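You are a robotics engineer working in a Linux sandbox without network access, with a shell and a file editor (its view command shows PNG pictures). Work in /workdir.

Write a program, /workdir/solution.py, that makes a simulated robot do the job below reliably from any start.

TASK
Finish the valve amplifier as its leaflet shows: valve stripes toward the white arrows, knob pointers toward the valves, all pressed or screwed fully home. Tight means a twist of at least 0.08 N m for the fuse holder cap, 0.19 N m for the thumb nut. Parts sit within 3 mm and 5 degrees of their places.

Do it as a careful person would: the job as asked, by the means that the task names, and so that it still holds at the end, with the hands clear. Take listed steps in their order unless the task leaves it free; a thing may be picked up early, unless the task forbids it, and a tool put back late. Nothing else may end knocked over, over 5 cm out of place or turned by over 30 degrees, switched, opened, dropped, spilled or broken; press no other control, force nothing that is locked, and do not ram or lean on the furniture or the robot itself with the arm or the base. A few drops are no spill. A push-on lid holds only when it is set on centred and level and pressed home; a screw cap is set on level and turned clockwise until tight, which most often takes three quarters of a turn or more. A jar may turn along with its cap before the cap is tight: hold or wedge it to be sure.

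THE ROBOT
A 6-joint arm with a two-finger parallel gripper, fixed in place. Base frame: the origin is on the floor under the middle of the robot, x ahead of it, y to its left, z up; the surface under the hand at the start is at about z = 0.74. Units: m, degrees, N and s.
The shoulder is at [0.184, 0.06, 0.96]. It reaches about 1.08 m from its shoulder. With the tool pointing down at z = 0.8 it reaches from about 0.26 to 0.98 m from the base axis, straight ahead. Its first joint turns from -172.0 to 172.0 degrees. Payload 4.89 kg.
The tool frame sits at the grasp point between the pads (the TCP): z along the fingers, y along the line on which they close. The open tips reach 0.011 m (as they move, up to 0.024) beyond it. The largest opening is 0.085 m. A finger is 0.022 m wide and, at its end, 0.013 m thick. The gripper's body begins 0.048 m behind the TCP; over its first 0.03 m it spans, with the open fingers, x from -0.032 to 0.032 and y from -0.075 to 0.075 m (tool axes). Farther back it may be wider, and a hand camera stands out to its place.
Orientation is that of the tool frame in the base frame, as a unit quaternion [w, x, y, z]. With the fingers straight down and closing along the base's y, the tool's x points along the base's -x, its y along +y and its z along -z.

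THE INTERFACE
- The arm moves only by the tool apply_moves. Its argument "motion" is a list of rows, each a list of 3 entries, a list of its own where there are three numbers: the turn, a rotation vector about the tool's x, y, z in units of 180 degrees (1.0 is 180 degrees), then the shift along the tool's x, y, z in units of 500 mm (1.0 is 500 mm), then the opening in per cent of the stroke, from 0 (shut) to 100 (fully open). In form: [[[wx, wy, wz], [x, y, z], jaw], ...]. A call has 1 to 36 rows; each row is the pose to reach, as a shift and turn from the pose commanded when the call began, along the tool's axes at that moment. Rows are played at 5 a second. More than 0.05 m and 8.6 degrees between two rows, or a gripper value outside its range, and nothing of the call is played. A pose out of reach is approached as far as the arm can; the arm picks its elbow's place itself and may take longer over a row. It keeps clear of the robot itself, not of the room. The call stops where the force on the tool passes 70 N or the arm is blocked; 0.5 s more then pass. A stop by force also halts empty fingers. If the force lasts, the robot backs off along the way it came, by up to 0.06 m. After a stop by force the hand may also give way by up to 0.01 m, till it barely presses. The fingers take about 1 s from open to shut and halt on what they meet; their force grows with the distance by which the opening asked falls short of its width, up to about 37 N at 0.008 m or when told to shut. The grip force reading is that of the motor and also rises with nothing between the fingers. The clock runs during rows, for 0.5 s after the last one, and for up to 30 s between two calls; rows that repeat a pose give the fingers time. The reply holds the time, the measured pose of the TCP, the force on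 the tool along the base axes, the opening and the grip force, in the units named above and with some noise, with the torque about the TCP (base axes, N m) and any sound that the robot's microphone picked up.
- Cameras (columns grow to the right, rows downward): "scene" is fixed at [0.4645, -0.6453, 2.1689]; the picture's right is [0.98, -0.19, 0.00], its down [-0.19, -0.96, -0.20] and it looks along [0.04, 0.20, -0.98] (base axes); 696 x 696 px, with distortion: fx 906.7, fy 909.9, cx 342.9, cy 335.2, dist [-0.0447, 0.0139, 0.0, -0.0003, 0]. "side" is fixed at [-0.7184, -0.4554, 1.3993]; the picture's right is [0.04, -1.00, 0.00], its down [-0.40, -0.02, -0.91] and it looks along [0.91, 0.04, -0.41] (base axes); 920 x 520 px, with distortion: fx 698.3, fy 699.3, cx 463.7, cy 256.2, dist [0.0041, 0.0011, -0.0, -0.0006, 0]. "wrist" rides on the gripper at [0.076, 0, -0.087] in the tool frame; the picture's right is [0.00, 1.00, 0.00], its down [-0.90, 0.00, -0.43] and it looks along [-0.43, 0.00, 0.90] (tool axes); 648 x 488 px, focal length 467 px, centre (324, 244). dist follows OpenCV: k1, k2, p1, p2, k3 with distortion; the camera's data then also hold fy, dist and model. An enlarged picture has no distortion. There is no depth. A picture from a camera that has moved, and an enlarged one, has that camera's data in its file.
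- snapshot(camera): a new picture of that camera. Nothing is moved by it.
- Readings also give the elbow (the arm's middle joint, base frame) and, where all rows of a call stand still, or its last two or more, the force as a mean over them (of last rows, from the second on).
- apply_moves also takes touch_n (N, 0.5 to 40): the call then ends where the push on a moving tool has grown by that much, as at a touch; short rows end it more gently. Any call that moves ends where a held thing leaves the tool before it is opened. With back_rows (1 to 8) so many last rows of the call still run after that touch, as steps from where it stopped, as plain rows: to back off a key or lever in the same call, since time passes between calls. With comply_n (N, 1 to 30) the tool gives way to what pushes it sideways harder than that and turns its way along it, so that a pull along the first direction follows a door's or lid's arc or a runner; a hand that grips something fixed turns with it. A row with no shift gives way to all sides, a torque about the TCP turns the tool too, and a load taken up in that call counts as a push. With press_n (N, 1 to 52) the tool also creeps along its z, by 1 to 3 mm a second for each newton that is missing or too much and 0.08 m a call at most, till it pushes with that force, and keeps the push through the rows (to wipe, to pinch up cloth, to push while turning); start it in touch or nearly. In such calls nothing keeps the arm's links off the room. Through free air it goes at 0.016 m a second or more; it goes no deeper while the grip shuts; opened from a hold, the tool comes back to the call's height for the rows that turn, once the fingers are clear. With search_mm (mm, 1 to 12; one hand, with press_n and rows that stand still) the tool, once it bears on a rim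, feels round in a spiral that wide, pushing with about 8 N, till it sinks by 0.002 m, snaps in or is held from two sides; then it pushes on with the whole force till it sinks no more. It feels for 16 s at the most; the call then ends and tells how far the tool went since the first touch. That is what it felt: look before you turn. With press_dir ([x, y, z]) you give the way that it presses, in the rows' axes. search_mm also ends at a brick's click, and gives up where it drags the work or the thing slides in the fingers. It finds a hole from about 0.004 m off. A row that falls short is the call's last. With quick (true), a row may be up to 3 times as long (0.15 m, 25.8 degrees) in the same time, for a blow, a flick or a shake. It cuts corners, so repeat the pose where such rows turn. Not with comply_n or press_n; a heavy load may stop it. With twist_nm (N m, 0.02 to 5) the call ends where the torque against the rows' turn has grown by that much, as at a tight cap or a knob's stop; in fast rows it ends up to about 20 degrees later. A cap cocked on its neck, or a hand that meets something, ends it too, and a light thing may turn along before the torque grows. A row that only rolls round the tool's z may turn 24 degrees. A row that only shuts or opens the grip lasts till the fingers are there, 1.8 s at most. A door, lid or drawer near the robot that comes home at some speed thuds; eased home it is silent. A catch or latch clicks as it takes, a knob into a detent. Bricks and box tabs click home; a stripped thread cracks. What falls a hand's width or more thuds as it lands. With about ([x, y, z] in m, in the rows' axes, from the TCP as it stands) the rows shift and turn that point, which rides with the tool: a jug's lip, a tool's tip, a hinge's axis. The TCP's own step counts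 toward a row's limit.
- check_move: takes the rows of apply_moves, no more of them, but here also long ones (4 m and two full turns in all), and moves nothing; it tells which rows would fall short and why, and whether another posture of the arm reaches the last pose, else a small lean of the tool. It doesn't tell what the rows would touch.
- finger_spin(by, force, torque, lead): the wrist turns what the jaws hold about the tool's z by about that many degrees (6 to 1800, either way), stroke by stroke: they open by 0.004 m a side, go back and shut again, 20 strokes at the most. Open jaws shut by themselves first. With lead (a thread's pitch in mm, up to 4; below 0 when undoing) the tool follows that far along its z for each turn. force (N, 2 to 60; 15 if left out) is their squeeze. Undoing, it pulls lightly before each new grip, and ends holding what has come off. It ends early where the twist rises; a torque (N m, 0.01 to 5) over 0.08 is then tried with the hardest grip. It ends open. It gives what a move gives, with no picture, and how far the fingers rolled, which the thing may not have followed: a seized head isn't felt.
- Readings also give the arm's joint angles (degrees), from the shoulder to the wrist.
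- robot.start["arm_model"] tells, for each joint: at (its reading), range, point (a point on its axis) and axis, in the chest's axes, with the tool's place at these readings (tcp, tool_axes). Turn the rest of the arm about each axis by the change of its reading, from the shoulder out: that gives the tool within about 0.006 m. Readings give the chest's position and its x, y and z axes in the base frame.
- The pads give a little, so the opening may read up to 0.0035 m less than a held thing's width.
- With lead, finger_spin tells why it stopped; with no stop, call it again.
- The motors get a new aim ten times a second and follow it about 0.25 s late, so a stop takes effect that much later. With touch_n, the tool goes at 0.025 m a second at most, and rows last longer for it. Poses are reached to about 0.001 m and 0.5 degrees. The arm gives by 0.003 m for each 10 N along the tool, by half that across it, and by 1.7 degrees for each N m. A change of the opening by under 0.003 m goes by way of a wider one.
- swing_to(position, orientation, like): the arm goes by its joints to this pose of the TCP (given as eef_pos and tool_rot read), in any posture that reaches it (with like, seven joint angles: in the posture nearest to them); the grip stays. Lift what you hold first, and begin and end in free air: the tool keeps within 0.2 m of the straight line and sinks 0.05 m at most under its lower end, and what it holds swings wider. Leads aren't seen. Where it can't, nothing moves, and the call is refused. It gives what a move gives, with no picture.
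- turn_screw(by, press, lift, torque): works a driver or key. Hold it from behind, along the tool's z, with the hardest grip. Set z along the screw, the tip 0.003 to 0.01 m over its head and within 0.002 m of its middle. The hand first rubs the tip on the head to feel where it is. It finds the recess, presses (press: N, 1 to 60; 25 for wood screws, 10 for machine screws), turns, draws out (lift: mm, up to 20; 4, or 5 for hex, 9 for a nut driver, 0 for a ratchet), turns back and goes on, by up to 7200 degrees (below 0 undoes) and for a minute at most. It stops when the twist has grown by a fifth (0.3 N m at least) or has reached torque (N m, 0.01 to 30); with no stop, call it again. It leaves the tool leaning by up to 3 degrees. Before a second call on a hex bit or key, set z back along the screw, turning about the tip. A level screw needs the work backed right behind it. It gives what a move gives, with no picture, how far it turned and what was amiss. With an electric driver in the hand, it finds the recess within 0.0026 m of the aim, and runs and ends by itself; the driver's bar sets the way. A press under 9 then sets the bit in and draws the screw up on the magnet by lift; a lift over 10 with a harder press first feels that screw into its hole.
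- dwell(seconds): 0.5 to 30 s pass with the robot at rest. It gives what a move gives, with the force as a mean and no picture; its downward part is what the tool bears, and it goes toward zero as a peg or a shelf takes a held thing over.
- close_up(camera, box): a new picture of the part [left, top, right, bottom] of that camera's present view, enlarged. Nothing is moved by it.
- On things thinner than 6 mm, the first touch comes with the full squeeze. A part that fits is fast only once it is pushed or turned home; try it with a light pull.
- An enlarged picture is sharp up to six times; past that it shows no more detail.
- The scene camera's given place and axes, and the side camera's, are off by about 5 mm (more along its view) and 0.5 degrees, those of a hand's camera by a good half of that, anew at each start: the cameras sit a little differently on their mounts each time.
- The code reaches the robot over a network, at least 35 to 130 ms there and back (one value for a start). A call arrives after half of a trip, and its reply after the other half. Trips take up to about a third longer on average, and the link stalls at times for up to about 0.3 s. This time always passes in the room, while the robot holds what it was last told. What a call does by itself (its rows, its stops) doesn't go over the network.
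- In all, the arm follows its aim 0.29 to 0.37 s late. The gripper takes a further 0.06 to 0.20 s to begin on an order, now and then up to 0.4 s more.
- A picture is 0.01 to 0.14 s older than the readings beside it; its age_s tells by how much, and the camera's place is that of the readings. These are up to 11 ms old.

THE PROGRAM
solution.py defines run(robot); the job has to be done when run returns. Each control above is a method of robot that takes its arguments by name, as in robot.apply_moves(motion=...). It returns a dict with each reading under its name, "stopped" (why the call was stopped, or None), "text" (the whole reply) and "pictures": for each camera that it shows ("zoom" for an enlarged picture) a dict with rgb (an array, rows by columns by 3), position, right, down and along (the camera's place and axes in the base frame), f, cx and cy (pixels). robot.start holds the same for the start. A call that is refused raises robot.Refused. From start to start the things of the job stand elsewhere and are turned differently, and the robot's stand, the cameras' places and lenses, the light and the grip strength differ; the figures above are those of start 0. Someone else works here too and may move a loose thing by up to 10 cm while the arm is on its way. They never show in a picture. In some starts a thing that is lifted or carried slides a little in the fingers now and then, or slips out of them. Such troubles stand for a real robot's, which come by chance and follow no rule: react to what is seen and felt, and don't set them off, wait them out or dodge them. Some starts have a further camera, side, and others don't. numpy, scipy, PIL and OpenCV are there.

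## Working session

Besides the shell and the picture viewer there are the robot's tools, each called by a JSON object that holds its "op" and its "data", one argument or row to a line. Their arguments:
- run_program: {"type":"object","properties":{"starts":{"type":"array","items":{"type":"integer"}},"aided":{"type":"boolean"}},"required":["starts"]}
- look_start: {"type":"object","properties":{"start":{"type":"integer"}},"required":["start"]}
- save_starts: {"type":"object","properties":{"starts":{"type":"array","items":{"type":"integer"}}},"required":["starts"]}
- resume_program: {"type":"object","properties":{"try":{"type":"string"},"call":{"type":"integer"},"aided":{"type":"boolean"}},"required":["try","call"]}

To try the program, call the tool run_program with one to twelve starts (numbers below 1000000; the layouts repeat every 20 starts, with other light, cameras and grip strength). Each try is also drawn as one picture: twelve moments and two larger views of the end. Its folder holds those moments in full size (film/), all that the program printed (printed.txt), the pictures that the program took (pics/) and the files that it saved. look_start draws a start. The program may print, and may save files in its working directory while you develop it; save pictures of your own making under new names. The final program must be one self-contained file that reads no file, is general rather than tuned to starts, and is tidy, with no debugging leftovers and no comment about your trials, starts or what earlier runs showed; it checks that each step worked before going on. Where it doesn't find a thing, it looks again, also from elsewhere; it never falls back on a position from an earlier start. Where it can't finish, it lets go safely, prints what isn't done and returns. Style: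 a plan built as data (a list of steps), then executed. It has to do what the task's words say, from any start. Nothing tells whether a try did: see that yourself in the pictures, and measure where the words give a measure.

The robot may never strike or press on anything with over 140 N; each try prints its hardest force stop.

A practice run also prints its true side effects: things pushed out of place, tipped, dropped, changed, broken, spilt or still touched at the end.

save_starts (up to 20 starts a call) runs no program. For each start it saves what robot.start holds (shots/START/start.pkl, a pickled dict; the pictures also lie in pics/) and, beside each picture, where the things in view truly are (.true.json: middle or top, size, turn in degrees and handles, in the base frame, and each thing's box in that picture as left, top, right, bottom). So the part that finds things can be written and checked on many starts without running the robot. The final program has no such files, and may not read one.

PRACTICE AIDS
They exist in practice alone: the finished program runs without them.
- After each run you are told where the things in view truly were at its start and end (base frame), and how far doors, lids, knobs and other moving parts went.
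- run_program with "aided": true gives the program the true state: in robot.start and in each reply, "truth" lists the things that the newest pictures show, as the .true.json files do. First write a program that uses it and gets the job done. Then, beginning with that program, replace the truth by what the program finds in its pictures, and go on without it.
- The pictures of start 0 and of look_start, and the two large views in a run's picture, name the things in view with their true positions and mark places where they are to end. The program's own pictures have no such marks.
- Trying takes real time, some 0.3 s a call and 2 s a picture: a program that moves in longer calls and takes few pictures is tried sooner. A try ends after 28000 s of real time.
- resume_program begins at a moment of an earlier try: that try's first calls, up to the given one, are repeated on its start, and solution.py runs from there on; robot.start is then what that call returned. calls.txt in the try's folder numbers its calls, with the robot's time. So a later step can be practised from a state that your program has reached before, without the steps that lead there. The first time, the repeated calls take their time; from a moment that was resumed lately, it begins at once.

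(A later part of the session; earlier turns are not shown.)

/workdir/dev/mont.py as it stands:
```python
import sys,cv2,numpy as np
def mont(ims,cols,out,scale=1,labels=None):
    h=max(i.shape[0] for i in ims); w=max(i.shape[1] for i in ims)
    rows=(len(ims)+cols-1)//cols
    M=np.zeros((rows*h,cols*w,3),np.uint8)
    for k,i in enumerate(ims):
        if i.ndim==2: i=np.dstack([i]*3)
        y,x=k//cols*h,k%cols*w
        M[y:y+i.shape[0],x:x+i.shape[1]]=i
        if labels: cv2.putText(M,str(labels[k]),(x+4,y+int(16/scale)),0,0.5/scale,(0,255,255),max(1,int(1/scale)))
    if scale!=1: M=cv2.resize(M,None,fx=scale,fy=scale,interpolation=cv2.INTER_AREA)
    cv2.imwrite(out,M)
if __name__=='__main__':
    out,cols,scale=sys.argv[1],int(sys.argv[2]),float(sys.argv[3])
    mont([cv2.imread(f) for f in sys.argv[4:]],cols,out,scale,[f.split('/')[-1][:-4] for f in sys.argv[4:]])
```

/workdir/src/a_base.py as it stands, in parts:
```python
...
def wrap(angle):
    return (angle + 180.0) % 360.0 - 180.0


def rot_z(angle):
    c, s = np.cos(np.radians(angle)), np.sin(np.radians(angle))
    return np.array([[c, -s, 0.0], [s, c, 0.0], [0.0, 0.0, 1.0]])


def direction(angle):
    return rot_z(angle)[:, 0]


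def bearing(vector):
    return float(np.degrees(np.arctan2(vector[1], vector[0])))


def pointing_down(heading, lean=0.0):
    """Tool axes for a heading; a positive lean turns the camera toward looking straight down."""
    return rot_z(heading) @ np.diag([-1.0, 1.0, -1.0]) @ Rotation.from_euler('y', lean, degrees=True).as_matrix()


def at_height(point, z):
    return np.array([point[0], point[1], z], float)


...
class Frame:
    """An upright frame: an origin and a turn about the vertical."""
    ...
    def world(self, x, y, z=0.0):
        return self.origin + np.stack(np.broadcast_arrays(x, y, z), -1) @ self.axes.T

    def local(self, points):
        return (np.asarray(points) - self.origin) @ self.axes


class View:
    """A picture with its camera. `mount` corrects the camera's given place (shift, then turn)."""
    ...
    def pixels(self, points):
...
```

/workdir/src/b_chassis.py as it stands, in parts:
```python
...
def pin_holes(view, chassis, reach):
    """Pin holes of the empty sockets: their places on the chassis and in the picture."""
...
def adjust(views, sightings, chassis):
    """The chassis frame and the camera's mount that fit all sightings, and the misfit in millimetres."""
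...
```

```bash
cd /workdir && cat > src/e_arm.py <<'E'


# ---------------------------------------------------------------- the arm

CAMERA_PLACE = np.array([76.2, 0.0, -86.7])
CAMERA_LEAN = 25.45
STROKE = 85.0
EASE = np.array([16.0, 10.0, 7.0, 5.0, 4.0, 3.0, 2.0, 1.0, 0.0])


class Arm:
    """Moves the tool to poses of the base frame and takes pictures with the hand camera."""

    def __init__(self, robot):
        self.robot = robot
        self.mount = np.zeros(6)
        self.bias = np.zeros(3)
        self.offsets = []
        self.read(robot.start)
        self.jaw = min(self.width, STROKE)
        self.resume()
        model = robot.start['arm_model']
        chest = np.array(robot.start['chest axes']).T
        self.pivot = 1000.0 * (robot.start['chest position'] + chest @ model['point'][0])

    def read(self, reply):
        self.reply = reply
        w, x, y, z = reply['tool_rot']
        self.axes = Rotation.from_quat([x, y, z, w]).as_matrix()
        self.place = 1000.0 * np.array(reply['eef_pos']) - self.bias
        self.force = np.array(reply['contact_force'])
        self.width = 1000.0 * reply['gripper_width']
        self.stopped = reply.get('stopped')
        self.heard = ' '.join(line for line in reply.get('text', '').splitlines() if line.startswith('heard'))

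    def resume(self):
        """Takes the measured pose as the commanded one."""
        self.aim, self.aim_axes = self.place.copy(), self.axes.copy()

    def wrist_turn(self, place, heading):
        """The last joint's angle at such a pose, not wrapped beyond what the shortest turn gives."""
        swing = wrap(bearing(place - self.pivot) - bearing(self.place - self.pivot))
        return wrap(self.reply['joint angles'][-1] + swing - (heading - self.heading))

    @property
    def heading(self):
        return bearing(self.aim_axes[:, 1]) - 90.0

    @property
    def lean(self):
        return float(np.degrees(np.arcsin(self.aim_axes[2, 0])))

    def play(self, poses, **options):
        """Runs through poses (place, axes), in as many calls as they need. False if a call was stopped."""
        for first in range(0, len(poses), 36):
            part = poses[first:first + 36]
            rows = [[list(Rotation.from_matrix(self.aim_axes.T @ axes).as_rotvec() / np.pi),
                     list(self.aim_axes.T @ (place - self.aim) / 500.0),
                     float(np.clip(100.0 * self.jaw / STROKE, 0.0, 100.0))] for place, axes in part]
            self.read(self.robot.apply_moves(motion=rows, **options))
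            if self.stopped:
                self.resume()
                return False
            self.aim, self.aim_axes = part[-1]
        return True

    def route(self, stops, step=45.0, ease=True):
        """Poses along straight lines through stops (place, heading, lean), easing into the last."""
        poses = []
        here = np.r_[self.aim, 0.0, self.lean]
        roll = self.reply['joint angles'][-1]
        for k, (place, heading, lean) in enumerate(stops):
            swing = wrap(bearing(place - self.pivot) - bearing(self.place - self.pivot))
            there = np.r_[place, roll + swing - self.wrist_turn(place, heading), lean]
            length = np.linalg.norm(there[:3] - here[:3])
            tail = EASE[EASE < length] / length if ease and k == len(stops) - 1 and length > 2 else np.zeros(1)
            count = int(max(1, np.ceil(length / step), np.ceil(np.linalg.norm(there[3:] - here[3:]) / 8.0)))
            if length < 0.01 and np.allclose(there, here, atol=0.01) and k < len(stops) - 1:
                continue
            for j, share in enumerate(np.r_[np.arange(1, count + 1) / count * (1 - tail[0]), 1 - tail[1:]]):
                turn = here[3:] + (there[3:] - here[3:]) * min((j + 1) / count, 1.0)
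                poses.append((here[:3] + share * (there[:3] - here[:3]), pointing_down(self.heading + turn[0], turn[1])))
            here = there
        return poses

    def move(self, place=None, heading=None, lean=0.0, step=45.0, ease=True, **options):
        stop = (self.aim if place is None else np.array(place, float), self.heading if heading is None else heading, lean)
        return self.play(self.route([stop], step, ease), **options)

    def travel(self, place, heading, lean=0.0, level=None, ease=True):
        """Up to a safe level, across, and down to the place."""
        level = max(level, place[2])
        stops = [(at_height(self.aim, level), self.heading, self.lean)] if self.aim[2] < level - 1 else []
        stops.append((at_height(place, level), heading, lean))
        if place[2] < level - 1:
            stops.append((np.array(place, float), heading, lean))
        return self.play(self.route(stops, ease=ease))

    def settle(self, place, heading, within=0.55):
        """Nudges the tool until it reads the pose."""
        axes = pointing_down(heading)
        for _ in range(6):
            error = place - self.place
            turn = Rotation.from_matrix(axes @ self.axes.T).as_rotvec(degrees=True)
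            if abs(error[:2]).max() < within and abs(error[2]) < 1.1 and abs(turn).max() < 0.6:
                break
            nudge = Rotation.from_rotvec(np.clip(0.6 * turn * (abs(turn) > 0.3), -4, 4), degrees=True).as_matrix()
            self.play([(self.aim + np.clip(0.6 * error, -10, 10), nudge @ self.aim_axes)])
        self.aim, self.aim_axes = np.array(place, float), axes

    def set_jaw(self, width, rows=1):
        self.jaw = width
        return self.play([(self.aim, self.aim_axes)] * rows)

    def look(self, box=None):
        """A picture of the hand camera, enlarged if a box is given."""
        if box is None:
            picture = self.robot.snapshot(camera='wrist')['pictures']['wrist']
        else:
            picture = self.robot.close_up(camera='wrist', box=[int(v) for v in box])['pictures']['zoom']
        self.offsets.append((self.axes, 1000.0 * (np.array(self.reply['eef_pos']) - picture['position'])))
        return View(picture, self.mount)

    def learn_bias(self):
        """The pose reading has a small fixed offset against the camera's place; turning the tool reveals it."""
        rows = np.vstack([np.hstack([np.eye(3), -axes]) for axes, _ in self.offsets] + [0.05 * np.eye(6)])
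        values = np.concatenate([offset + axes @ CAMERA_PLACE for axes, offset in self.offsets] + [np.zeros(6)])
        bias = np.linalg.lstsq(rows, values, rcond=None)[0][:3]
        self.aim = self.aim + self.bias - bias
        self.bias = bias
        self.read(self.reply)


def viewpoint(target, heading, lean, distance):
    """The tool's place from which the hand camera has the target in its middle at that distance."""
    axes = pointing_down(heading, lean)
    sight = axes @ [-np.sin(np.radians(CAMERA_LEAN)), 0.0, np.cos(np.radians(CAMERA_LEAN))]
    return np.asarray(target) - distance * sight - axes @ CAMERA_PLACE
E
cat > dev/dbg.py <<'E'


import pickle, time
np.set_printoptions(precision=1, suppress=True, linewidth=200)
_log = open('log.txt', 'w')
_meta = open('meta.pks', 'wb')
def LOG(*a): print(*a, file=_log, flush=True)
_SKIP = ('clock','eef_pos','tool_rot','contact_force','wrist_torque','gripper_width','grip_force','joint angles','elbow','chest position','chest axes','mean force',"joints allow a turn about the tool's z of",'truth')
def SAY(a, tag, ref=None):
    r = a.reply; extra = [l[:110] for l in r['text'].split('\n') if l.split(':')[0] not in _SKIP]
    ref = a.aim if ref is None else ref
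    LOG(tag, 't', r['clock'], 'xy', (a.place - ref)[:2], 'z %.1f' % (a.place[2] - 740), 'cz %.1f' % (a.aim[2] - 740), 'h %.1f' % (bearing(a.axes[:, 1]) - 90), 'F', a.force, 'T', r['wrist_torque'], 'w %.1f' % a.width, r['grip_force'], extra or '')
def KEEP(a, view, tag, **kw):
    p = {k: v for k, v in view.picture.items() if k != 'rgb'}
    pickle.dump(dict(p, png=cv2.imencode('.png', view.rgb)[1], tag=tag, tool=a.place.copy(), axes=a.axes.copy(), mount=a.mount.copy(), width=a.width, clock=a.reply['clock'], **kw), _meta); _meta.flush()
E
cat > dev/x_survey.py <<'E'


def run(robot):
    arm = Arm(robot)
    truth = robot.start['truth']
    def look(tag, box=None):
        if box is None:
            r = robot.snapshot(camera='wrist')
        else:
            r = robot.close_up(camera='wrist', box=box)
        p = list(r['pictures'].values())[0]
        arm.offsets.append((arm.axes, 1000.0 * (np.array(arm.reply['eef_pos']) - p['position'])))
        v = View(p, arm.mount); KEEP(arm, v, tag, truth=r.get('truth'), chassis=(chassis.origin, chassis.yaw)); return v
    ch = [t for t in truth if 'chassis' in t['name']][0]
    chassis = Frame(np.array([ch['centre'][0] * 1000, ch['centre'][1] * 1000, 740]) - rot_z(ch['yaw']) @ [0, 5.5, 0], ch['yaw'])
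    back = chassis.yaw + 90
    views = []
    def see(tag, target, turn, lean, distance):
        arm.travel(viewpoint(target, back + turn, lean, distance), back + turn, lean, level=1000, ease=False); SAY(arm, tag)
        return look(tag)
    for turn, lean, distance in ((0, 0, 320), (80, 0, 320), (30, 25, 340), (-40, -12, 380), (-90, 10, 330)):
        views.append(see('cal', chassis.world(0, 0, 76), turn, lean, distance))
    for reach in (10, 2):
        s = [pin_holes(v, chassis, reach) for v in views]
        chassis, arm.mount, err = adjust(views, s, chassis)
        LOG([len(x[0]) for x in s], chassis.origin, chassis.yaw, arm.mount, err)
    arm.learn_bias(); LOG('bias', arm.bias)
    print([len(x[0]) for x in s], chassis.origin, round(chassis.yaw, 2), arm.mount, round(err, 2), arm.bias)
    see('loose', chassis.world(280, 40, 0), -90, 22, 520)
    see('loose2', chassis.world(280, 0, 0), 0, 0, 480)
    for name in ('knob', 'cap', 'can'):
        t = [t for t in truth if name in t['name']]
        if t:
            p = np.array(t[0]['centre']) * 1000
            arm.travel(at_height(p, 1000), back, level=1000, ease=False); look('over ' + name)
    see('left', chassis.world(-310, 40, 0), 90, 22, 520)
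    v = sorted([t for t in truth if t['name'].endswith('valve')], key=lambda t: chassis.local(np.array(t['centre']) * 1000)[1])
    a, b = np.array(v[0]['centre']) * 1000, np.array(v[-1]['centre']) * 1000
    along = bearing(b - a) - back
    for turn in (40, -40):
        see('rack', at_height((a + b) / 2 - 20 * direction(along + back), 770), along + turn, -8, 350)
    g = [t for t in truth if 'guard' in t['name']][0]
    see('guard', at_height(np.array(g['centre']) * 1000, 754), wrap(g['yaw'] - back + 90) % 180 - 90 + 90, 15, 360)
    r = robot.snapshot(camera='scene'); KEEP(arm, View(r['pictures']['scene']), 'scene', truth=r.get('truth'), chassis=(chassis.origin, chassis.yaw))
E
cat src/a_base.py src/b_chassis.py src/e_arm.py dev/dbg.py dev/x_survey.py > solution.py; python3 -c "
exec(open('src/a_base.py').read()+open('src/e_arm.py').read())
for l in (0,25): 
    A=pointing_down(30,l); print(A@[-.43,0,.9], np.degrees(np.arcsin(A[2,0])), bearing(A[:,1])-90)
"
```

```text
[ 0.37239092  0.215      -0.9       ] 0.0 30.000000000000014
[ 0.00810246  0.00467796 -0.99740286] 25.0 30.000000000000014
```

{"op": "run_program", "data": {
  "starts": [0,1,2,4],
  "aided": true
}}

```text
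start 0: the program ran to its end; ended at 42 s after 29 calls; force stops 0; side effects: none; picture: runs/011_start0/film.png
truly, at the start (base frame, m): amplifier chassis middle [0.527, -0.407, 0.841], turned -147.0 degrees; fuse middle [0.571, -0.081, 0.76], turned -133.0 degrees; valve guard middle [0.802, -0.134, 0.747], turned -41.0 degrees; short preamp valve middle [0.608, -0.117, 0.785], turned -118.0 degrees; valve shield can middle [0.42, -0.634, 0.782], turned -123.0 degrees; short preamp valve middle [0.69, -0.194, 0.785], turned -153.0 degrees; valve shield can middle [0.386, -0.705, 0.782], turned -139.0 degrees; tall power valve middle [0.649, -0.155, 0.796], turned -158.0 degrees; tall power valve middle [0.771, -0.271, 0.796], turned -123.0 degrees; bulbous rectifier valve middle [0.73, -0.232, 0.802], turned -103.0 degrees; pointer knob middle [0.305, -0.351, 0.749], turned -106.0 degrees; pointer knob middle [0.233, -0.644, 0.749], turned -138.0 degrees; pointer knob middle [0.232, -0.424, 0.749], turned -108.0 degrees; pointer knob middle [0.201, -0.57, 0.749], turned -71.0 degrees; lamp jewel middle [0.288, -0.406, 0.75], turned -127.0 degrees; fuse holder cap middle [0.292, -0.609, 0.755], turned -100.0 degrees
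truly, at the end (base frame, m): amplifier chassis middle [0.527, -0.407, 0.841], turned -147.0 degrees; fuse middle [0.571, -0.081, 0.76], turned -133.0 degrees; valve guard middle [0.802, -0.134, 0.747], turned -41.0 degrees; short preamp valve middle [0.608, -0.117, 0.785], turned -118.0 degrees; valve shield can middle [0.42, -0.634, 0.782], turned -123.0 degrees; short preamp valve middle [0.69, -0.194, 0.785], turned -153.0 degrees; valve shield can middle [0.386, -0.705, 0.782], turned -139.0 degrees; tall power valve middle [0.649, -0.155, 0.796], turned -158.0 degrees; tall power valve middle [0.771, -0.271, 0.796], turned -123.0 degrees; bulbous rectifier valve middle [0.73, -0.232, 0.802], turned -103.0 degrees; pointer knob middle [0.305, -0.351, 0.749], turned -106.0 degrees; pointer knob middle [0.233, -0.644, 0.749], turned -138.0 degrees; pointer knob middle [0.232, -0.424, 0.749], turned -108.0 degrees; pointer knob middle [0.201, -0.57, 0.749], turned -71.0 degrees; lamp jewel middle [0.288, -0.406, 0.75], turned -127.0 degrees; fuse holder cap middle [0.292, -0.609, 0.755], turned -100.0 degrees
[40, 40, 40, 40, 40] [ 525.  -403.2  740. ] -146.36 [2.9 2.3 0.2 0.1 0.  0.1] 0.06 [-0.7 -0.3  0.3]

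start 1: the program ran to its end; ended at 42 s after 29 calls; force stops 0; side effects: none; picture: runs/011_start1/film.png
truly, at the start (base frame, m): amplifier chassis middle [0.479, -0.37, 0.841], turned -128.0 degrees; fuse middle [0.565, -0.114, 0.76], turned -133.0 degrees; valve guard middle [0.808, -0.141, 0.747], turned -49.0 degrees; short preamp valve middle [0.603, -0.15, 0.785], turned -118.0 degrees; valve shield can middle [0.43, -0.686, 0.782], turned -146.0 degrees; short preamp valve middle [0.685, -0.226, 0.785], turned -153.0 degrees; valve shield can middle [0.364, -0.621, 0.782], turned -132.0 degrees; tall power valve middle [0.644, -0.188, 0.796], turned -158.0 degrees; tall power valve middle [0.767, -0.302, 0.796], turned -123.0 degrees; bulbous rectifier valve middle [0.726, -0.264, 0.802], turned -103.0 degrees; pointer knob middle [0.221, -0.425, 0.749], turned -105.0 degrees; pointer knob middle [0.157, -0.521, 0.749], turned -167.0 degrees; pointer knob middle [0.267, -0.531, 0.749], turned -114.0 degrees; pointer knob middle [0.201, -0.488, 0.749], turned -127.0 degrees; lamp jewel middle [0.304, -0.561, 0.75], turned -153.0 degrees; fuse holder cap middle [0.233, -0.629, 0.755], turned -144.0 degrees
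truly, at the end (base frame, m): amplifier chassis middle [0.479, -0.37, 0.841], turned -128.0 degrees; fuse middle [0.565, -0.114, 0.76], turned -133.0 degrees; valve guard middle [0.808, -0.141, 0.747], turned -49.0 degrees; short preamp valve middle [0.603, -0.15, 0.785], turned -118.0 degrees; valve shield can middle [0.43, -0.686, 0.782], turned -146.0 degrees; short preamp valve middle [0.685, -0.226, 0.785], turned -153.0 degrees; valve shield can middle [0.364, -0.621, 0.782], turned -132.0 degrees; tall power valve middle [0.644, -0.188, 0.796], turned -158.0 degrees; tall power valve middle [0.767, -0.302, 0.796], turned -123.0 degrees; bulbous rectifier valve middle [0.726, -0.264, 0.802], turned -103.0 degrees; pointer knob middle [0.221, -0.425, 0.749], turned -105.0 degrees; pointer knob middle [0.157, -0.521, 0.749], turned -167.0 degrees; pointer knob middle [0.267, -0.531, 0.749], turned -114.0 degrees; pointer knob middle [0.201, -0.488, 0.749], turned -127.0 degrees; lamp jewel middle [0.304, -0.561, 0.75], turned -153.0 degrees; fuse holder cap middle [0.233, -0.629, 0.755], turned -144.0 degrees
[40, 40, 40, 40, 40] [ 474.  -367.1  739.5] -128.68 [ 1.2 -2.7 -3.7 -0.   0.   0.5] 0.12 [1.  0.6 0. ]

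start 2: the program ran to its end; ended at 42 s after 29 calls; force stops 0; side effects: none; picture: runs/011_start2/film.png
truly, at the start (base frame, m): amplifier chassis middle [0.474, -0.365, 0.841], turned -151.0 degrees; fuse middle [0.659, -0.169, 0.76], turned -134.0 degrees; valve guard middle [0.804, -0.163, 0.747], turned -37.0 degrees; short preamp valve middle [0.696, -0.205, 0.785], turned -119.0 degrees; valve shield can middle [0.398, -0.66, 0.782], turned -134.0 degrees; short preamp valve middle [0.777, -0.283, 0.785], turned -154.0 degrees; valve shield can middle [0.339, -0.711, 0.782], turned -118.0 degrees; tall power valve middle [0.737, -0.244, 0.796], turned -159.0 degrees; tall power valve middle [0.858, -0.36, 0.796], turned -124.0 degrees; bulbous rectifier valve middle [0.817, -0.321, 0.802], turned -104.0 degrees; pointer knob middle [0.219, -0.449, 0.749], turned -126.0 degrees; pointer knob middle [0.176, -0.477, 0.749], turned 171.0 degrees; pointer knob middle [0.266, -0.5, 0.749], turned -149.0 degrees; pointer knob middle [0.169, -0.542, 0.749], turned -108.0 degrees; lamp jewel middle [0.241, -0.536, 0.75], turned -116.0 degrees; fuse holder cap middle [0.28, -0.583, 0.755], turned -122.0 degrees
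truly, at the end (base frame, m): amplifier chassis middle [0.474, -0.365, 0.841], turned -151.0 degrees; fuse middle [0.659, -0.169, 0.76], turned -134.0 degrees; valve guard middle [0.804, -0.163, 0.747], turned -37.0 degrees; short preamp valve middle [0.696, -0.205, 0.785], turned -119.0 degrees; valve shield can middle [0.398, -0.66, 0.782], turned -134.0 degrees; short preamp valve middle [0.777, -0.283, 0.785], turned -154.0 degrees; valve shield can middle [0.339, -0.711, 0.782], turned -118.0 degrees; tall power valve middle [0.737, -0.244, 0.796], turned -159.0 degrees; tall power valve middle [0.858, -0.36, 0.796], turned -124.0 degrees; bulbous rectifier valve middle [0.817, -0.321, 0.802], turned -104.0 degrees; pointer knob middle [0.219, -0.449, 0.749], turned -126.0 degrees; pointer knob middle [0.176, -0.477, 0.749], turned 171.0 degrees; pointer knob middle [0.266, -0.5, 0.749], turned -149.0 degrees; pointer knob middle [0.169, -0.542, 0.749], turned -108.0 degrees; lamp jewel middle [0.241, -0.536, 0.75], turned -116.0 degrees; fuse holder cap middle [0.28, -0.583, 0.755], turned -122.0 degrees
[40, 40, 40, 40, 40] [ 470.2 -359.9  739.7] -150.23 [-3.9 -1.9  4.8 -0.5  0.1 -0.3] 0.09 [ 0.5 -0.6  0.3]

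start 4: the program ran to its end; ended at 44 s after 29 calls; force stops 0; side effects: none; picture: runs/011_start4/film.png
truly, at the start (base frame, m): amplifier chassis middle [0.541, -0.396, 0.841], turned -135.0 degrees; fuse middle [0.596, -0.121, 0.76], turned -134.0 degrees; valve guard middle [0.779, -0.186, 0.747], turned -46.0 degrees; short preamp valve middle [0.634, -0.158, 0.785], turned -119.0 degrees; valve shield can middle [0.409, -0.658, 0.782], turned -145.0 degrees; short preamp valve middle [0.714, -0.236, 0.785], turned -154.0 degrees; valve shield can middle [0.396, -0.738, 0.782], turned -101.0 degrees; tall power valve middle [0.674, -0.197, 0.796], turned -159.0 degrees; tall power valve middle [0.794, -0.314, 0.796], turned -124.0 degrees; bulbous rectifier valve middle [0.754, -0.275, 0.802], turned -104.0 degrees; pointer knob middle [0.333, -0.405, 0.749], turned -88.0 degrees; pointer knob middle [0.349, -0.508, 0.749], turned -145.0 degrees; pointer knob middle [0.244, -0.42, 0.749], turned -155.0 degrees; pointer knob middle [0.216, -0.491, 0.749], turned -124.0 degrees; lamp jewel middle [0.287, -0.581, 0.75], turned -160.0 degrees; fuse holder cap middle [0.241, -0.645, 0.755], turned -155.0 degrees
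truly, at the end (base frame, m): amplifier chassis middle [0.541, -0.396, 0.841], turned -135.0 degrees; fuse middle [0.596, -0.121, 0.76], turned -134.0 degrees; valve guard middle [0.779, -0.186, 0.747], turned -46.0 degrees; short preamp valve middle [0.634, -0.158, 0.785], turned -119.0 degrees; valve shield can middle [0.409, -0.658, 0.782], turned -145.0 degrees; short preamp valve middle [0.714, -0.236, 0.785], turned -154.0 degrees; valve shield can middle [0.396, -0.738, 0.782], turned -101.0 degrees; tall power valve middle [0.674, -0.197, 0.796], turned -159.0 degrees; tall power valve middle [0.794, -0.314, 0.796], turned -124.0 degrees; bulbous rectifier valve middle [0.754, -0.275, 0.802], turned -104.0 degrees; pointer knob middle [0.333, -0.405, 0.749], turned -88.0 degrees; pointer knob middle [0.349, -0.508, 0.749], turned -145.0 degrees; pointer knob middle [0.244, -0.42, 0.749], turned -155.0 degrees; pointer knob middle [0.216, -0.491, 0.749], turned -124.0 degrees; lamp jewel middle [0.287, -0.581, 0.75], turned -160.0 degrees; fuse holder cap middle [0.241, -0.645, 0.755], turned -155.0 degrees
[40, 40, 40, 40, 40] [ 537.1 -393.3  741. ] -135.16 [-0.8  1.2 -1.6  0.  -0.  -0.1] 0.14 [ 0.7  1.  -0.2]
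```

```bash
cd /workdir; ls runs; cat runs/*start0/log.txt | cut -c1-220
```

```text
002_start3
003_start3
004_start3
005_start3
006_start3
007_start3
008_start3
009_start3
010_start3
011_start0
011_start1
011_start2
011_start4
cal t 2.5 xy [ 1.6 -0.3] z 277.7 cz 278.2 h -57.1 F [-0.4 -0.8 -0.6] T [0.0, 0.01, 0.01] w 85.2 0.0 
cal t 5.4 xy [ 0.7 -1.1] z 277.9 cz 278.2 h 22.8 F [ 0.4 -0.3  0.5] T [0.01, 0.02, 0.03] w 85.2 0.1 
cal t 8.0 xy [-1.1  1.2] z 304.3 cz 305.2 h -26.8 F [ 0.3 -0.2  0.6] T [0.03, -0.01, 0.05] w 85.2 0.0 
cal t 11.1 xy [-0.2 -1.3] z 309.4 cz 308.7 h -97.1 F [-0.1  0.6  1.4] T [-0.02, -0.02, -0.05] w 85.2 0.0 
cal t 13.5 xy [ 0.3 -0.4] z 293.8 cz 295.5 h -146.9 F [0.3 0.3 0.3] T [0.0, 0.02, -0.01] w 85.2 0.0 
[40, 40, 40, 40, 40] [ 525.  -403.2  740. ] -146.3631272178545 [2.9 2.3 0.2 0.1 0.  0.1] 0.056561714695676744
[40, 40, 40, 40, 40] [ 525.  -403.2  740. ] -146.36427629245716 [2.9 2.3 0.2 0.1 0.  0.1] 0.0564387501728416
bias [-0.7 -0.3  0.3]
loose t 18.2 xy [-1.6  1.7] z 411.6 cz 410.2 h -146.9 F [-0.2 -0.2  0.6] T [0.0, -0.01, 0.01] w 85.2 0.1 
loose2 t 21.5 xy [0.1 0.5] z 346.3 cz 346.8 h -57.0 F [-0.7 -0.3  0.3] T [0.0, 0.0, -0.03] w 85.2 0.0 
left t 30.8 xy [-97.3 -91.5] z 410.7 cz 410.2 h 11.0 F [-0.8 -0.2  0.5] T [0.0, 0.01, 0.03] w 85.2 0.0 ['out of reach, approached as far as the arm can: row 14 (row 14: joint 3 at its end (1 is at the shoulder); sho']
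rack t 33.7 xy [-31.6  -4.5] z 230.1 cz 246.8 h -25.6 F [-0.1  0.6  0.4] T [-0.03, -0.01, 0.0] w 85.2 0.0 
rack t 37.1 xy [ -0.9 -46.1] z 244.4 cz 246.8 h -106.0 F [-0.1  0.  -1. ] T [0.0, 0.02, 0.0] w 85.2 0.1 
guard t 41.7 xy [-38.9 -91.9] z 268.9 cz 264.6 h 26.7 F [ 0.7 -0.3 -0.6] T [0.02, 0.01, 0.01] w 85.2 0.1 
```

```bash
cd /workdir; cat > dev/show.py <<'E'
import sys,pickle,glob,os,cv2,numpy as np
sys.path.insert(0,os.path.dirname(__file__))
from mont import mont
def load(d):
    if not os.path.isdir(d): d=sorted(glob.glob('/workdir/runs/'+d+'*'))[-1]
    M=[]
    with open(d+'/meta.pks','rb') as f:
        while True:
            try: m=pickle.load(f)
            except Exception: break
            m['rgb']=cv2.imdecode(m.pop('png'),1); M.append(m)
    return M
if __name__=='__main__':
    M=load(sys.argv[1]); pats=sys.argv[4:]
    I=[i for i,m in enumerate(M) if not pats or str(i) in pats or any(p in m['tag'] for p in pats if not p.isdigit())]
    mont([M[i]['rgb'][...,::-1] for i in I],int(sys.argv[2]),'/tmp/a.png',float(sys.argv[3]),['%d %s'%(i,M[i]['tag']) for i in I])
E
python3 dev/show.py 011_start4 4 0.7 cal loose over left rack guard; grep -h "reach" runs/011*/log.txt | cut -c1-60; du -sh runs/011_start4; df -h . | tail -1
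```

```text
left t 30.8 xy [-97.3 -91.5] z 410.7 cz 410.2 h 11.0 F [-0.8
left t 31.8 xy [-10.8  -9.3] z 407.1 cz 409.8 h 27.3 F [ 0.8
18M	runs/011_start4
/dev/vda        252G  1.9G   80G   3% /
```

View /tmp/a.png

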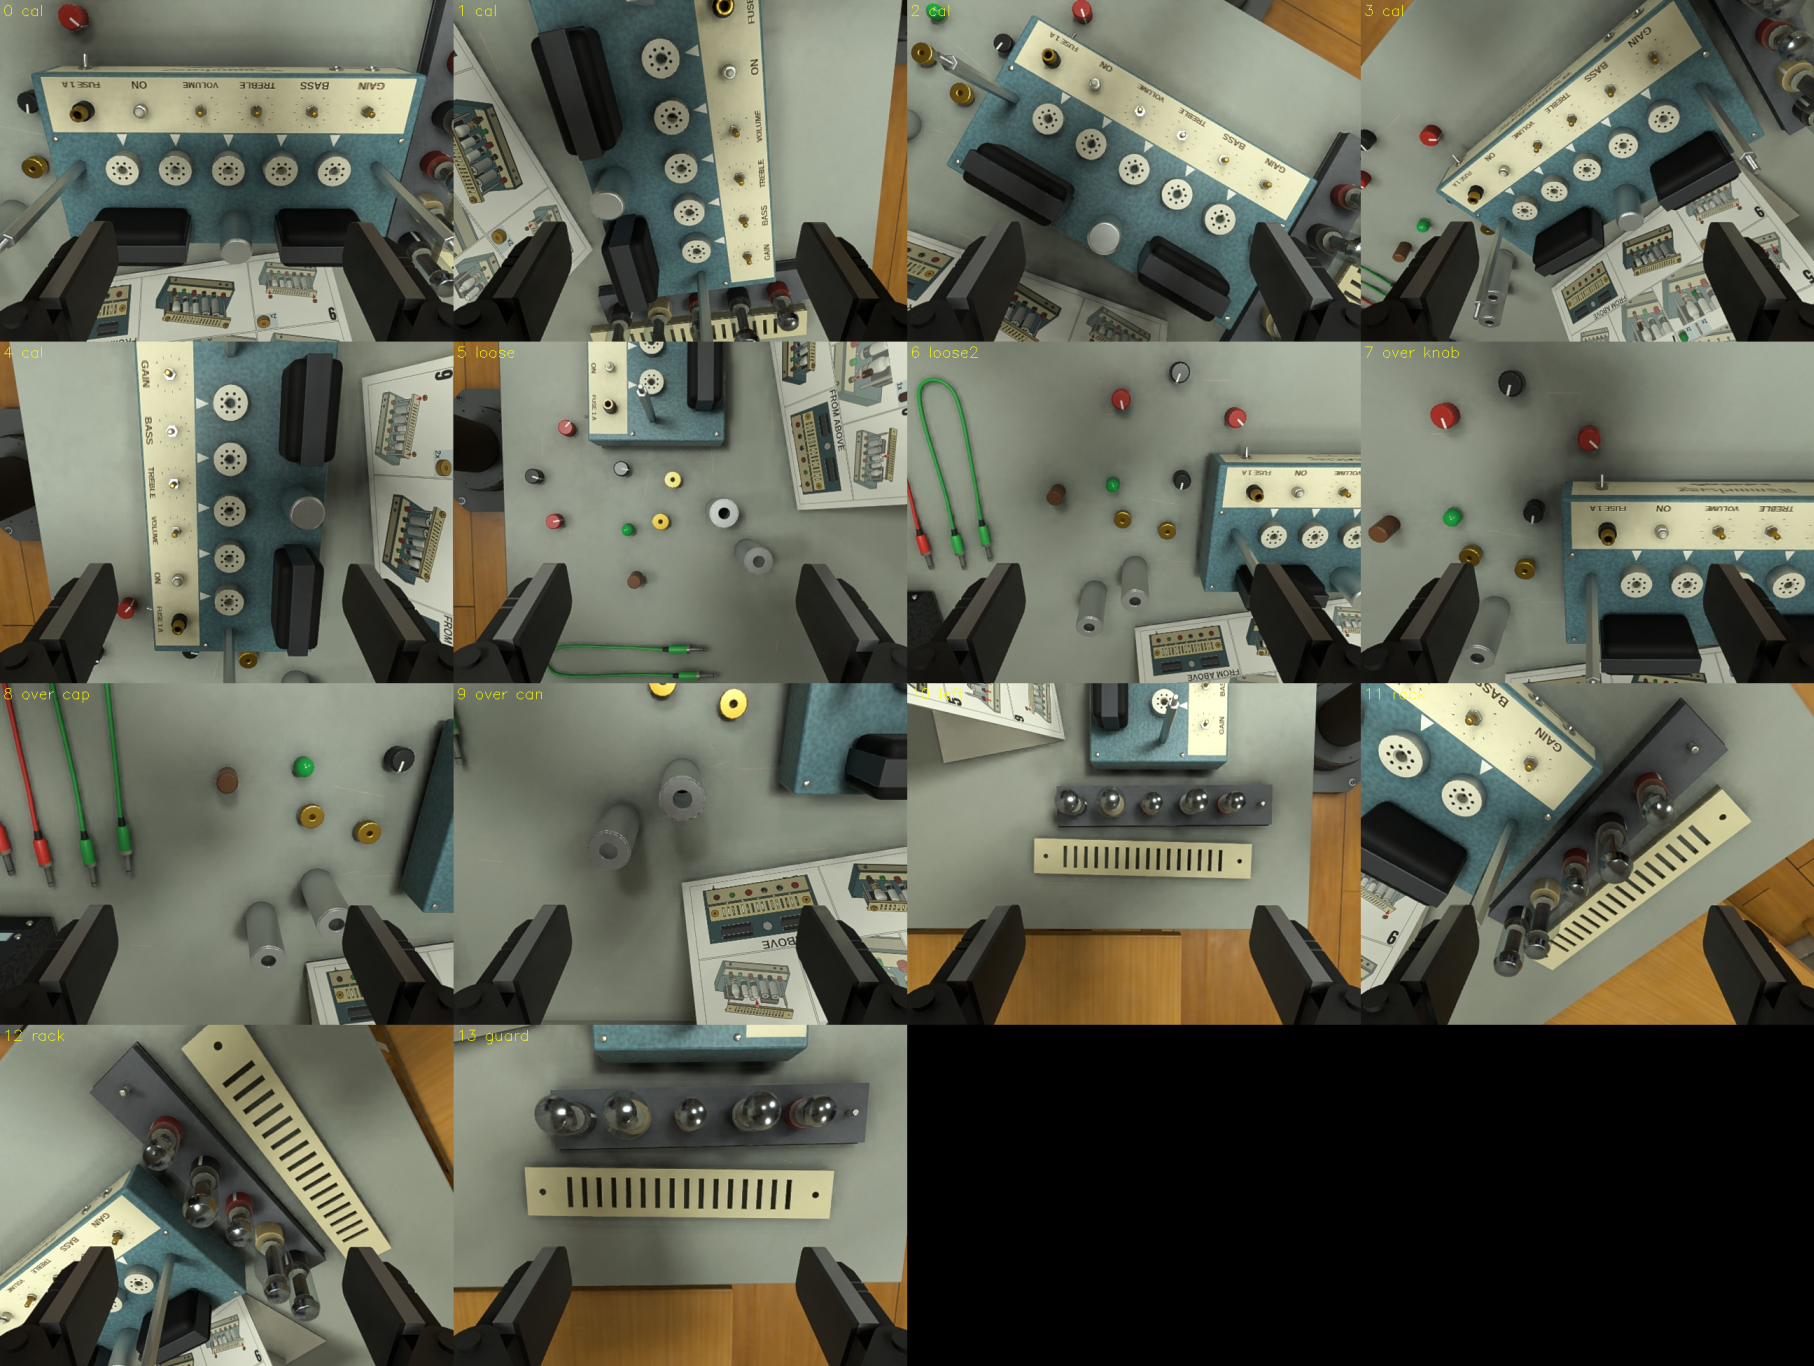

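```bash
cd /workdir; cat > dev/t_cal.py <<'E'
import sys; sys.path.insert(0,'dev')
from show import load
exec(open('src/a_base.py').read()+open('src/b_chassis.py').read())
np.set_printoptions(precision=2,suppress=True,linewidth=200)
for d in sys.argv[1:]:
    M=[m for m in load(d) if m['tag']=='cal']; V=[View(m) for m in M]; ch=Frame(*M[0]['chassis']); y0=ch.yaw
    for reach in (10,2):
        S=[pin_holes(v,ch,reach) for v in V]; ch,mount,err=adjust(V,S,ch)
    print(d,y0,ch.origin,round(ch.yaw,2),mount,round(err,3),[m['age_s'] for m in M])
    print('   ',[ (v.pixels(ch.world(*s[0].T))-s[1]).mean(0) for v,s in zip(V,S)])
    for k in range(len(V)):
        c,m,e=adjust(V[:k]+V[k+1:],S[:k]+S[k+1:],ch); print('   without',k,c.origin,round(c.yaw,2),m,round(e,3))
E
python3 dev/t_cal.py 011_start0 011_start1 011_start2 011_start4
```

```text
011_start0 -147.0 [ 525.02 -403.19  740.04] -146.36 [2.94 2.28 0.2  0.14 0.05 0.07] 0.056 [0.022, 0.039, 0.021, 0.042, 0.047]
    [array([-0.03,  0.08]), array([ 0.01, -0.06]), array([0.05, 0.02]), array([-0.,  0.]), array([-0.03, -0.04])]
   without 0 [ 525.01 -403.21  740.15] -146.56 [3.12 1.81 0.21 0.06 0.01 0.27] 0.046
   without 1 [ 524.99 -403.21  739.94] -146.37 [2.89 2.48 0.32 0.18 0.05 0.07] 0.048
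   without 2 [ 525.05 -403.18  739.79] -146.39 [2.9  2.44 0.36 0.19 0.06 0.11] 0.049
   without 3 [ 525.02 -403.19  740.06] -146.2 [ 2.91  2.28  0.14  0.14  0.05 -0.1 ] 0.053
   without 4 [ 525.07 -403.15  740.12] -146.37 [3.   2.46 0.15 0.16 0.04 0.08] 0.052
011_start1 -128.0 [ 474.04 -367.07  739.46] -128.68 [ 1.25 -2.72 -3.71 -0.    0.04  0.46] 0.115 [0.109, 0.119, 0.125, 0.101, 0.13]
    [array([ 0.18, -0.03]), array([ 0.04, -0.11]), array([-0.16,  0.02]), array([0.05, 0.06]), array([-0.09,  0.02])]
   without 0 [ 474.08 -367.03  739.43] -128.17 [ 0.5  -2.28 -3.69  0.07  0.16 -0.03] 0.1
   without 1 [ 474.01 -367.1   739.41] -128.7 [ 1.29 -3.02 -3.75 -0.05  0.03  0.49] 0.099
   without 2 [ 474.08 -367.11  739.29] -128.53 [ 0.97 -2.76 -3.51  0.    0.09  0.31] 0.105
   without 3 [ 474.07 -367.08  739.76] -129.19 [ 1.82 -1.54 -4.03  0.18 -0.06  0.96] 0.095
   without 4 [ 473.97 -366.99  739.44] -128.73 [ 1.94 -2.74 -3.66  0.01 -0.06  0.49] 0.111
011_start2 -151.0 [ 470.24 -359.85  739.66] -150.23 [-3.85 -1.87  4.82 -0.53  0.12 -0.34] 0.088 [0.017, 0.024, 0.024, 0.017, 0.028]
    [array([-0.12, -0.05]), array([ 0.02, -0.  ]), array([0.08, 0.06]), array([0.  , 0.07]), array([ 0.01, -0.09])]
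   without 0 [ 470.2  -359.86  739.61] -150.6 [-3.27 -2.03  4.88 -0.56  0.02  0.03] 0.078
   without 1 [ 470.22 -359.85  739.63] -150.17 [-3.91 -1.73  4.92 -0.51  0.12 -0.39] 0.092
   without 2 [ 470.3  -359.85  739.07] -150.18 [-4.11 -1.61  5.32 -0.45  0.16 -0.37] 0.068
   without 3 [ 470.23 -359.87  739.87] -149.98 [-4.04 -1.39  4.54 -0.46  0.15 -0.59] 0.074
   without 4 [ 470.31 -359.87  739.76] -150.25 [-4.1  -1.76  4.65 -0.53  0.16 -0.31] 0.076
011_start4 -135.0 [ 537.14 -393.25  740.96] -135.16 [-0.77  1.2  -1.61  0.01 -0.03 -0.12] 0.143 [0.125, 0.134, 0.111, 0.126, 0.137]
    [array([-0.23, -0.12]), array([0.18, 0.23]), array([-0.14,  0.02]), array([ 0.02, -0.03]), array([ 0.18, -0.06])]
   without 0 [ 537.07 -393.27  740.82] -135.56 [ 0.09  1.39 -1.54  0.04 -0.17  0.23] 0.116
   without 1 [ 537.12 -393.09  741.21] -135.19 [-1.3   0.47 -1.94 -0.1   0.06 -0.08] 0.065
   without 2 [ 537.17 -393.28  740.72] -135.16 [-0.77  1.28 -1.41  0.03 -0.02 -0.15] 0.141
   without 3 [ 537.14 -393.25  740.86] -135.05 [-0.5   0.86 -1.54 -0.05 -0.08 -0.23] 0.154
   without 4 [ 537.34 -393.38  741.07] -134.82 [-2.29  1.86 -1.62  0.08  0.22 -0.41] 0.097
```

```bash
cd /workdir && python3 - <<'E'
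s=open('src/e_arm.py').read()
s=s.replace("""        self.stopped = reply.get('stopped')
        self.heard = ' '.join(line for line in reply.get('text', '').splitlines() if line.startswith('heard'))
""","""        lines = reply.get('text', '').splitlines()
        self.stopped = reply.get('stopped') or ' '.join(line for line in lines if line.startswith('out of reach'))
        self.heard = ' '.join(line for line in lines if line.startswith('heard'))
""")
s=s.replace("""        self.pivot = 1000.0 * (robot.start['chest position'] + chest @ model['point'][0])
""","""        self.pivot = 1000.0 * (robot.start['chest position'] + chest @ model['point'][0])

    def spare_reach(self, place, axes):
        \"\"\"How far the elbow is from being stretched out with the tool at this pose.\"\"\"
        wrist = place - WRIST_LENGTH * axes[:, 2] - self.pivot
        outward = np.sqrt(max(wrist[0] ** 2 + wrist[1] ** 2 - WRIST_ASIDE ** 2, 0.0)) - WRIST_AHEAD
        return ARM_LENGTH - np.hypot(outward, wrist[2])

    def within_reach(self, place, axes):
        \"\"\"The place, drawn toward the robot as far as that is needed.\"\"\"
        place = np.array(place, float)
        for _ in range(60):
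            if self.spare_reach(place, axes) > 10:
                break
            place -= 5 * direction(bearing(place - self.pivot))
        return place
""")
s=s.replace("STROKE = 85.0\n","STROKE = 85.0\nARM_LENGTH, WRIST_LENGTH, WRIST_ASIDE, WRIST_AHEAD = 820.0, 242.0, 134.0, 100.0\n")
s=s.replace("""    def travel(self, place, heading, lean=0.0, level=None, ease=True):
        \"\"\"Up to a safe level, across, and down to the place.\"\"\"""","""    def travel(self, place, heading, lean=0.0, level=None, ease=True):
        \"\"\"Up to a safe level, across, and down to the place, where the tool comes to rest.\"\"\"""")
s=s.replace("        return self.play(self.route(stops, ease=ease))\n","        poses = self.route(stops, ease=ease)\n        return self.play(poses if ease else poses + poses[-1:] * 3)\n")
open('src/e_arm.py','w').write(s)
s=open('dev/x_survey.py').read()
s=s.replace("arm.travel(viewpoint(target, back + turn, lean, distance), back + turn, lean, level=1000, ease=False); SAY(arm, tag)",
"arm.travel(arm.within_reach(viewpoint(target, back + turn, lean, distance), pointing_down(back + turn, lean)), back + turn, lean, level=980, ease=False); SAY(arm, tag); LOG('   spare', arm.spare_reach(arm.place, arm.axes))")
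s=s.replace("""    for turn, lean, distance in ((0, 0, 320), (80, 0, 320), (30, 25, 340), (-40, -12, 380), (-90, 10, 330)):
        views.append(see('cal', chassis.world(0, 0, 76), turn, lean, distance))""","""    for x, y, turn, lean, distance in ((0, 0, 0, 0, 320), (-90, 0, 0, 0, 320), (-30, -90, 80, 0, 320), (30, 70, 80, 10, 320), (0, 0, 30, 25, 320), (90, 0, 0, -12, 370), (-20, 70, -90, 0, 320), (20, -90, -90, 15, 320)):
        views.append(see('cal', chassis.world(x, y, 76), turn, lean, distance))""")
s=s.replace("see('loose', chassis.world(280, 40, 0), -90, 22, 520)","see('loose', chassis.world(270, 40, 0), -90, 5, 520)")
s=s.replace("see('loose2', chassis.world(280, 0, 0), 0, 0, 480)","see('loose2', chassis.world(290, -40, 0), 0, 0, 450); see('loose3', chassis.world(290, 150, 0), 0, 0, 450)")
s=s.replace("see('left', chassis.world(-310, 40, 0), 90, 22, 520)","see('left', chassis.world(-300, 50, 0), 80, 10, 470)")
s=s.replace("arm.travel(at_height(p, 1000), back, level=1000, ease=False); look('over ' + name)","arm.travel(at_height(p, 980), back, level=980, ease=False); look('over ' + name)")
s=s.replace("    g = [t for t in truth if 'guard'","""    for t in v[1::2]:
        p = np.array(t['centre']) * 1000
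        arm.travel(at_height(p, 900), along + back + (30 if 'tall' in t['name'] else -30), level=980, ease=False); look('pre valve'); look('prez valve', [162, 60, 486, 304])
    g = [t for t in truth if 'guard'""")
s=s.replace("wrap(g['yaw'] - back + 90) % 180 - 90 + 90, 15, 360)","wrap(g['yaw'] - back + 90) % 180 - 90 + 90, 5, 340)")
open('dev/x_survey.py','w').write(s)
E
cat src/a_base.py src/b_chassis.py src/e_arm.py dev/dbg.py dev/x_survey.py > solution.py
```

```text
(no output)
```

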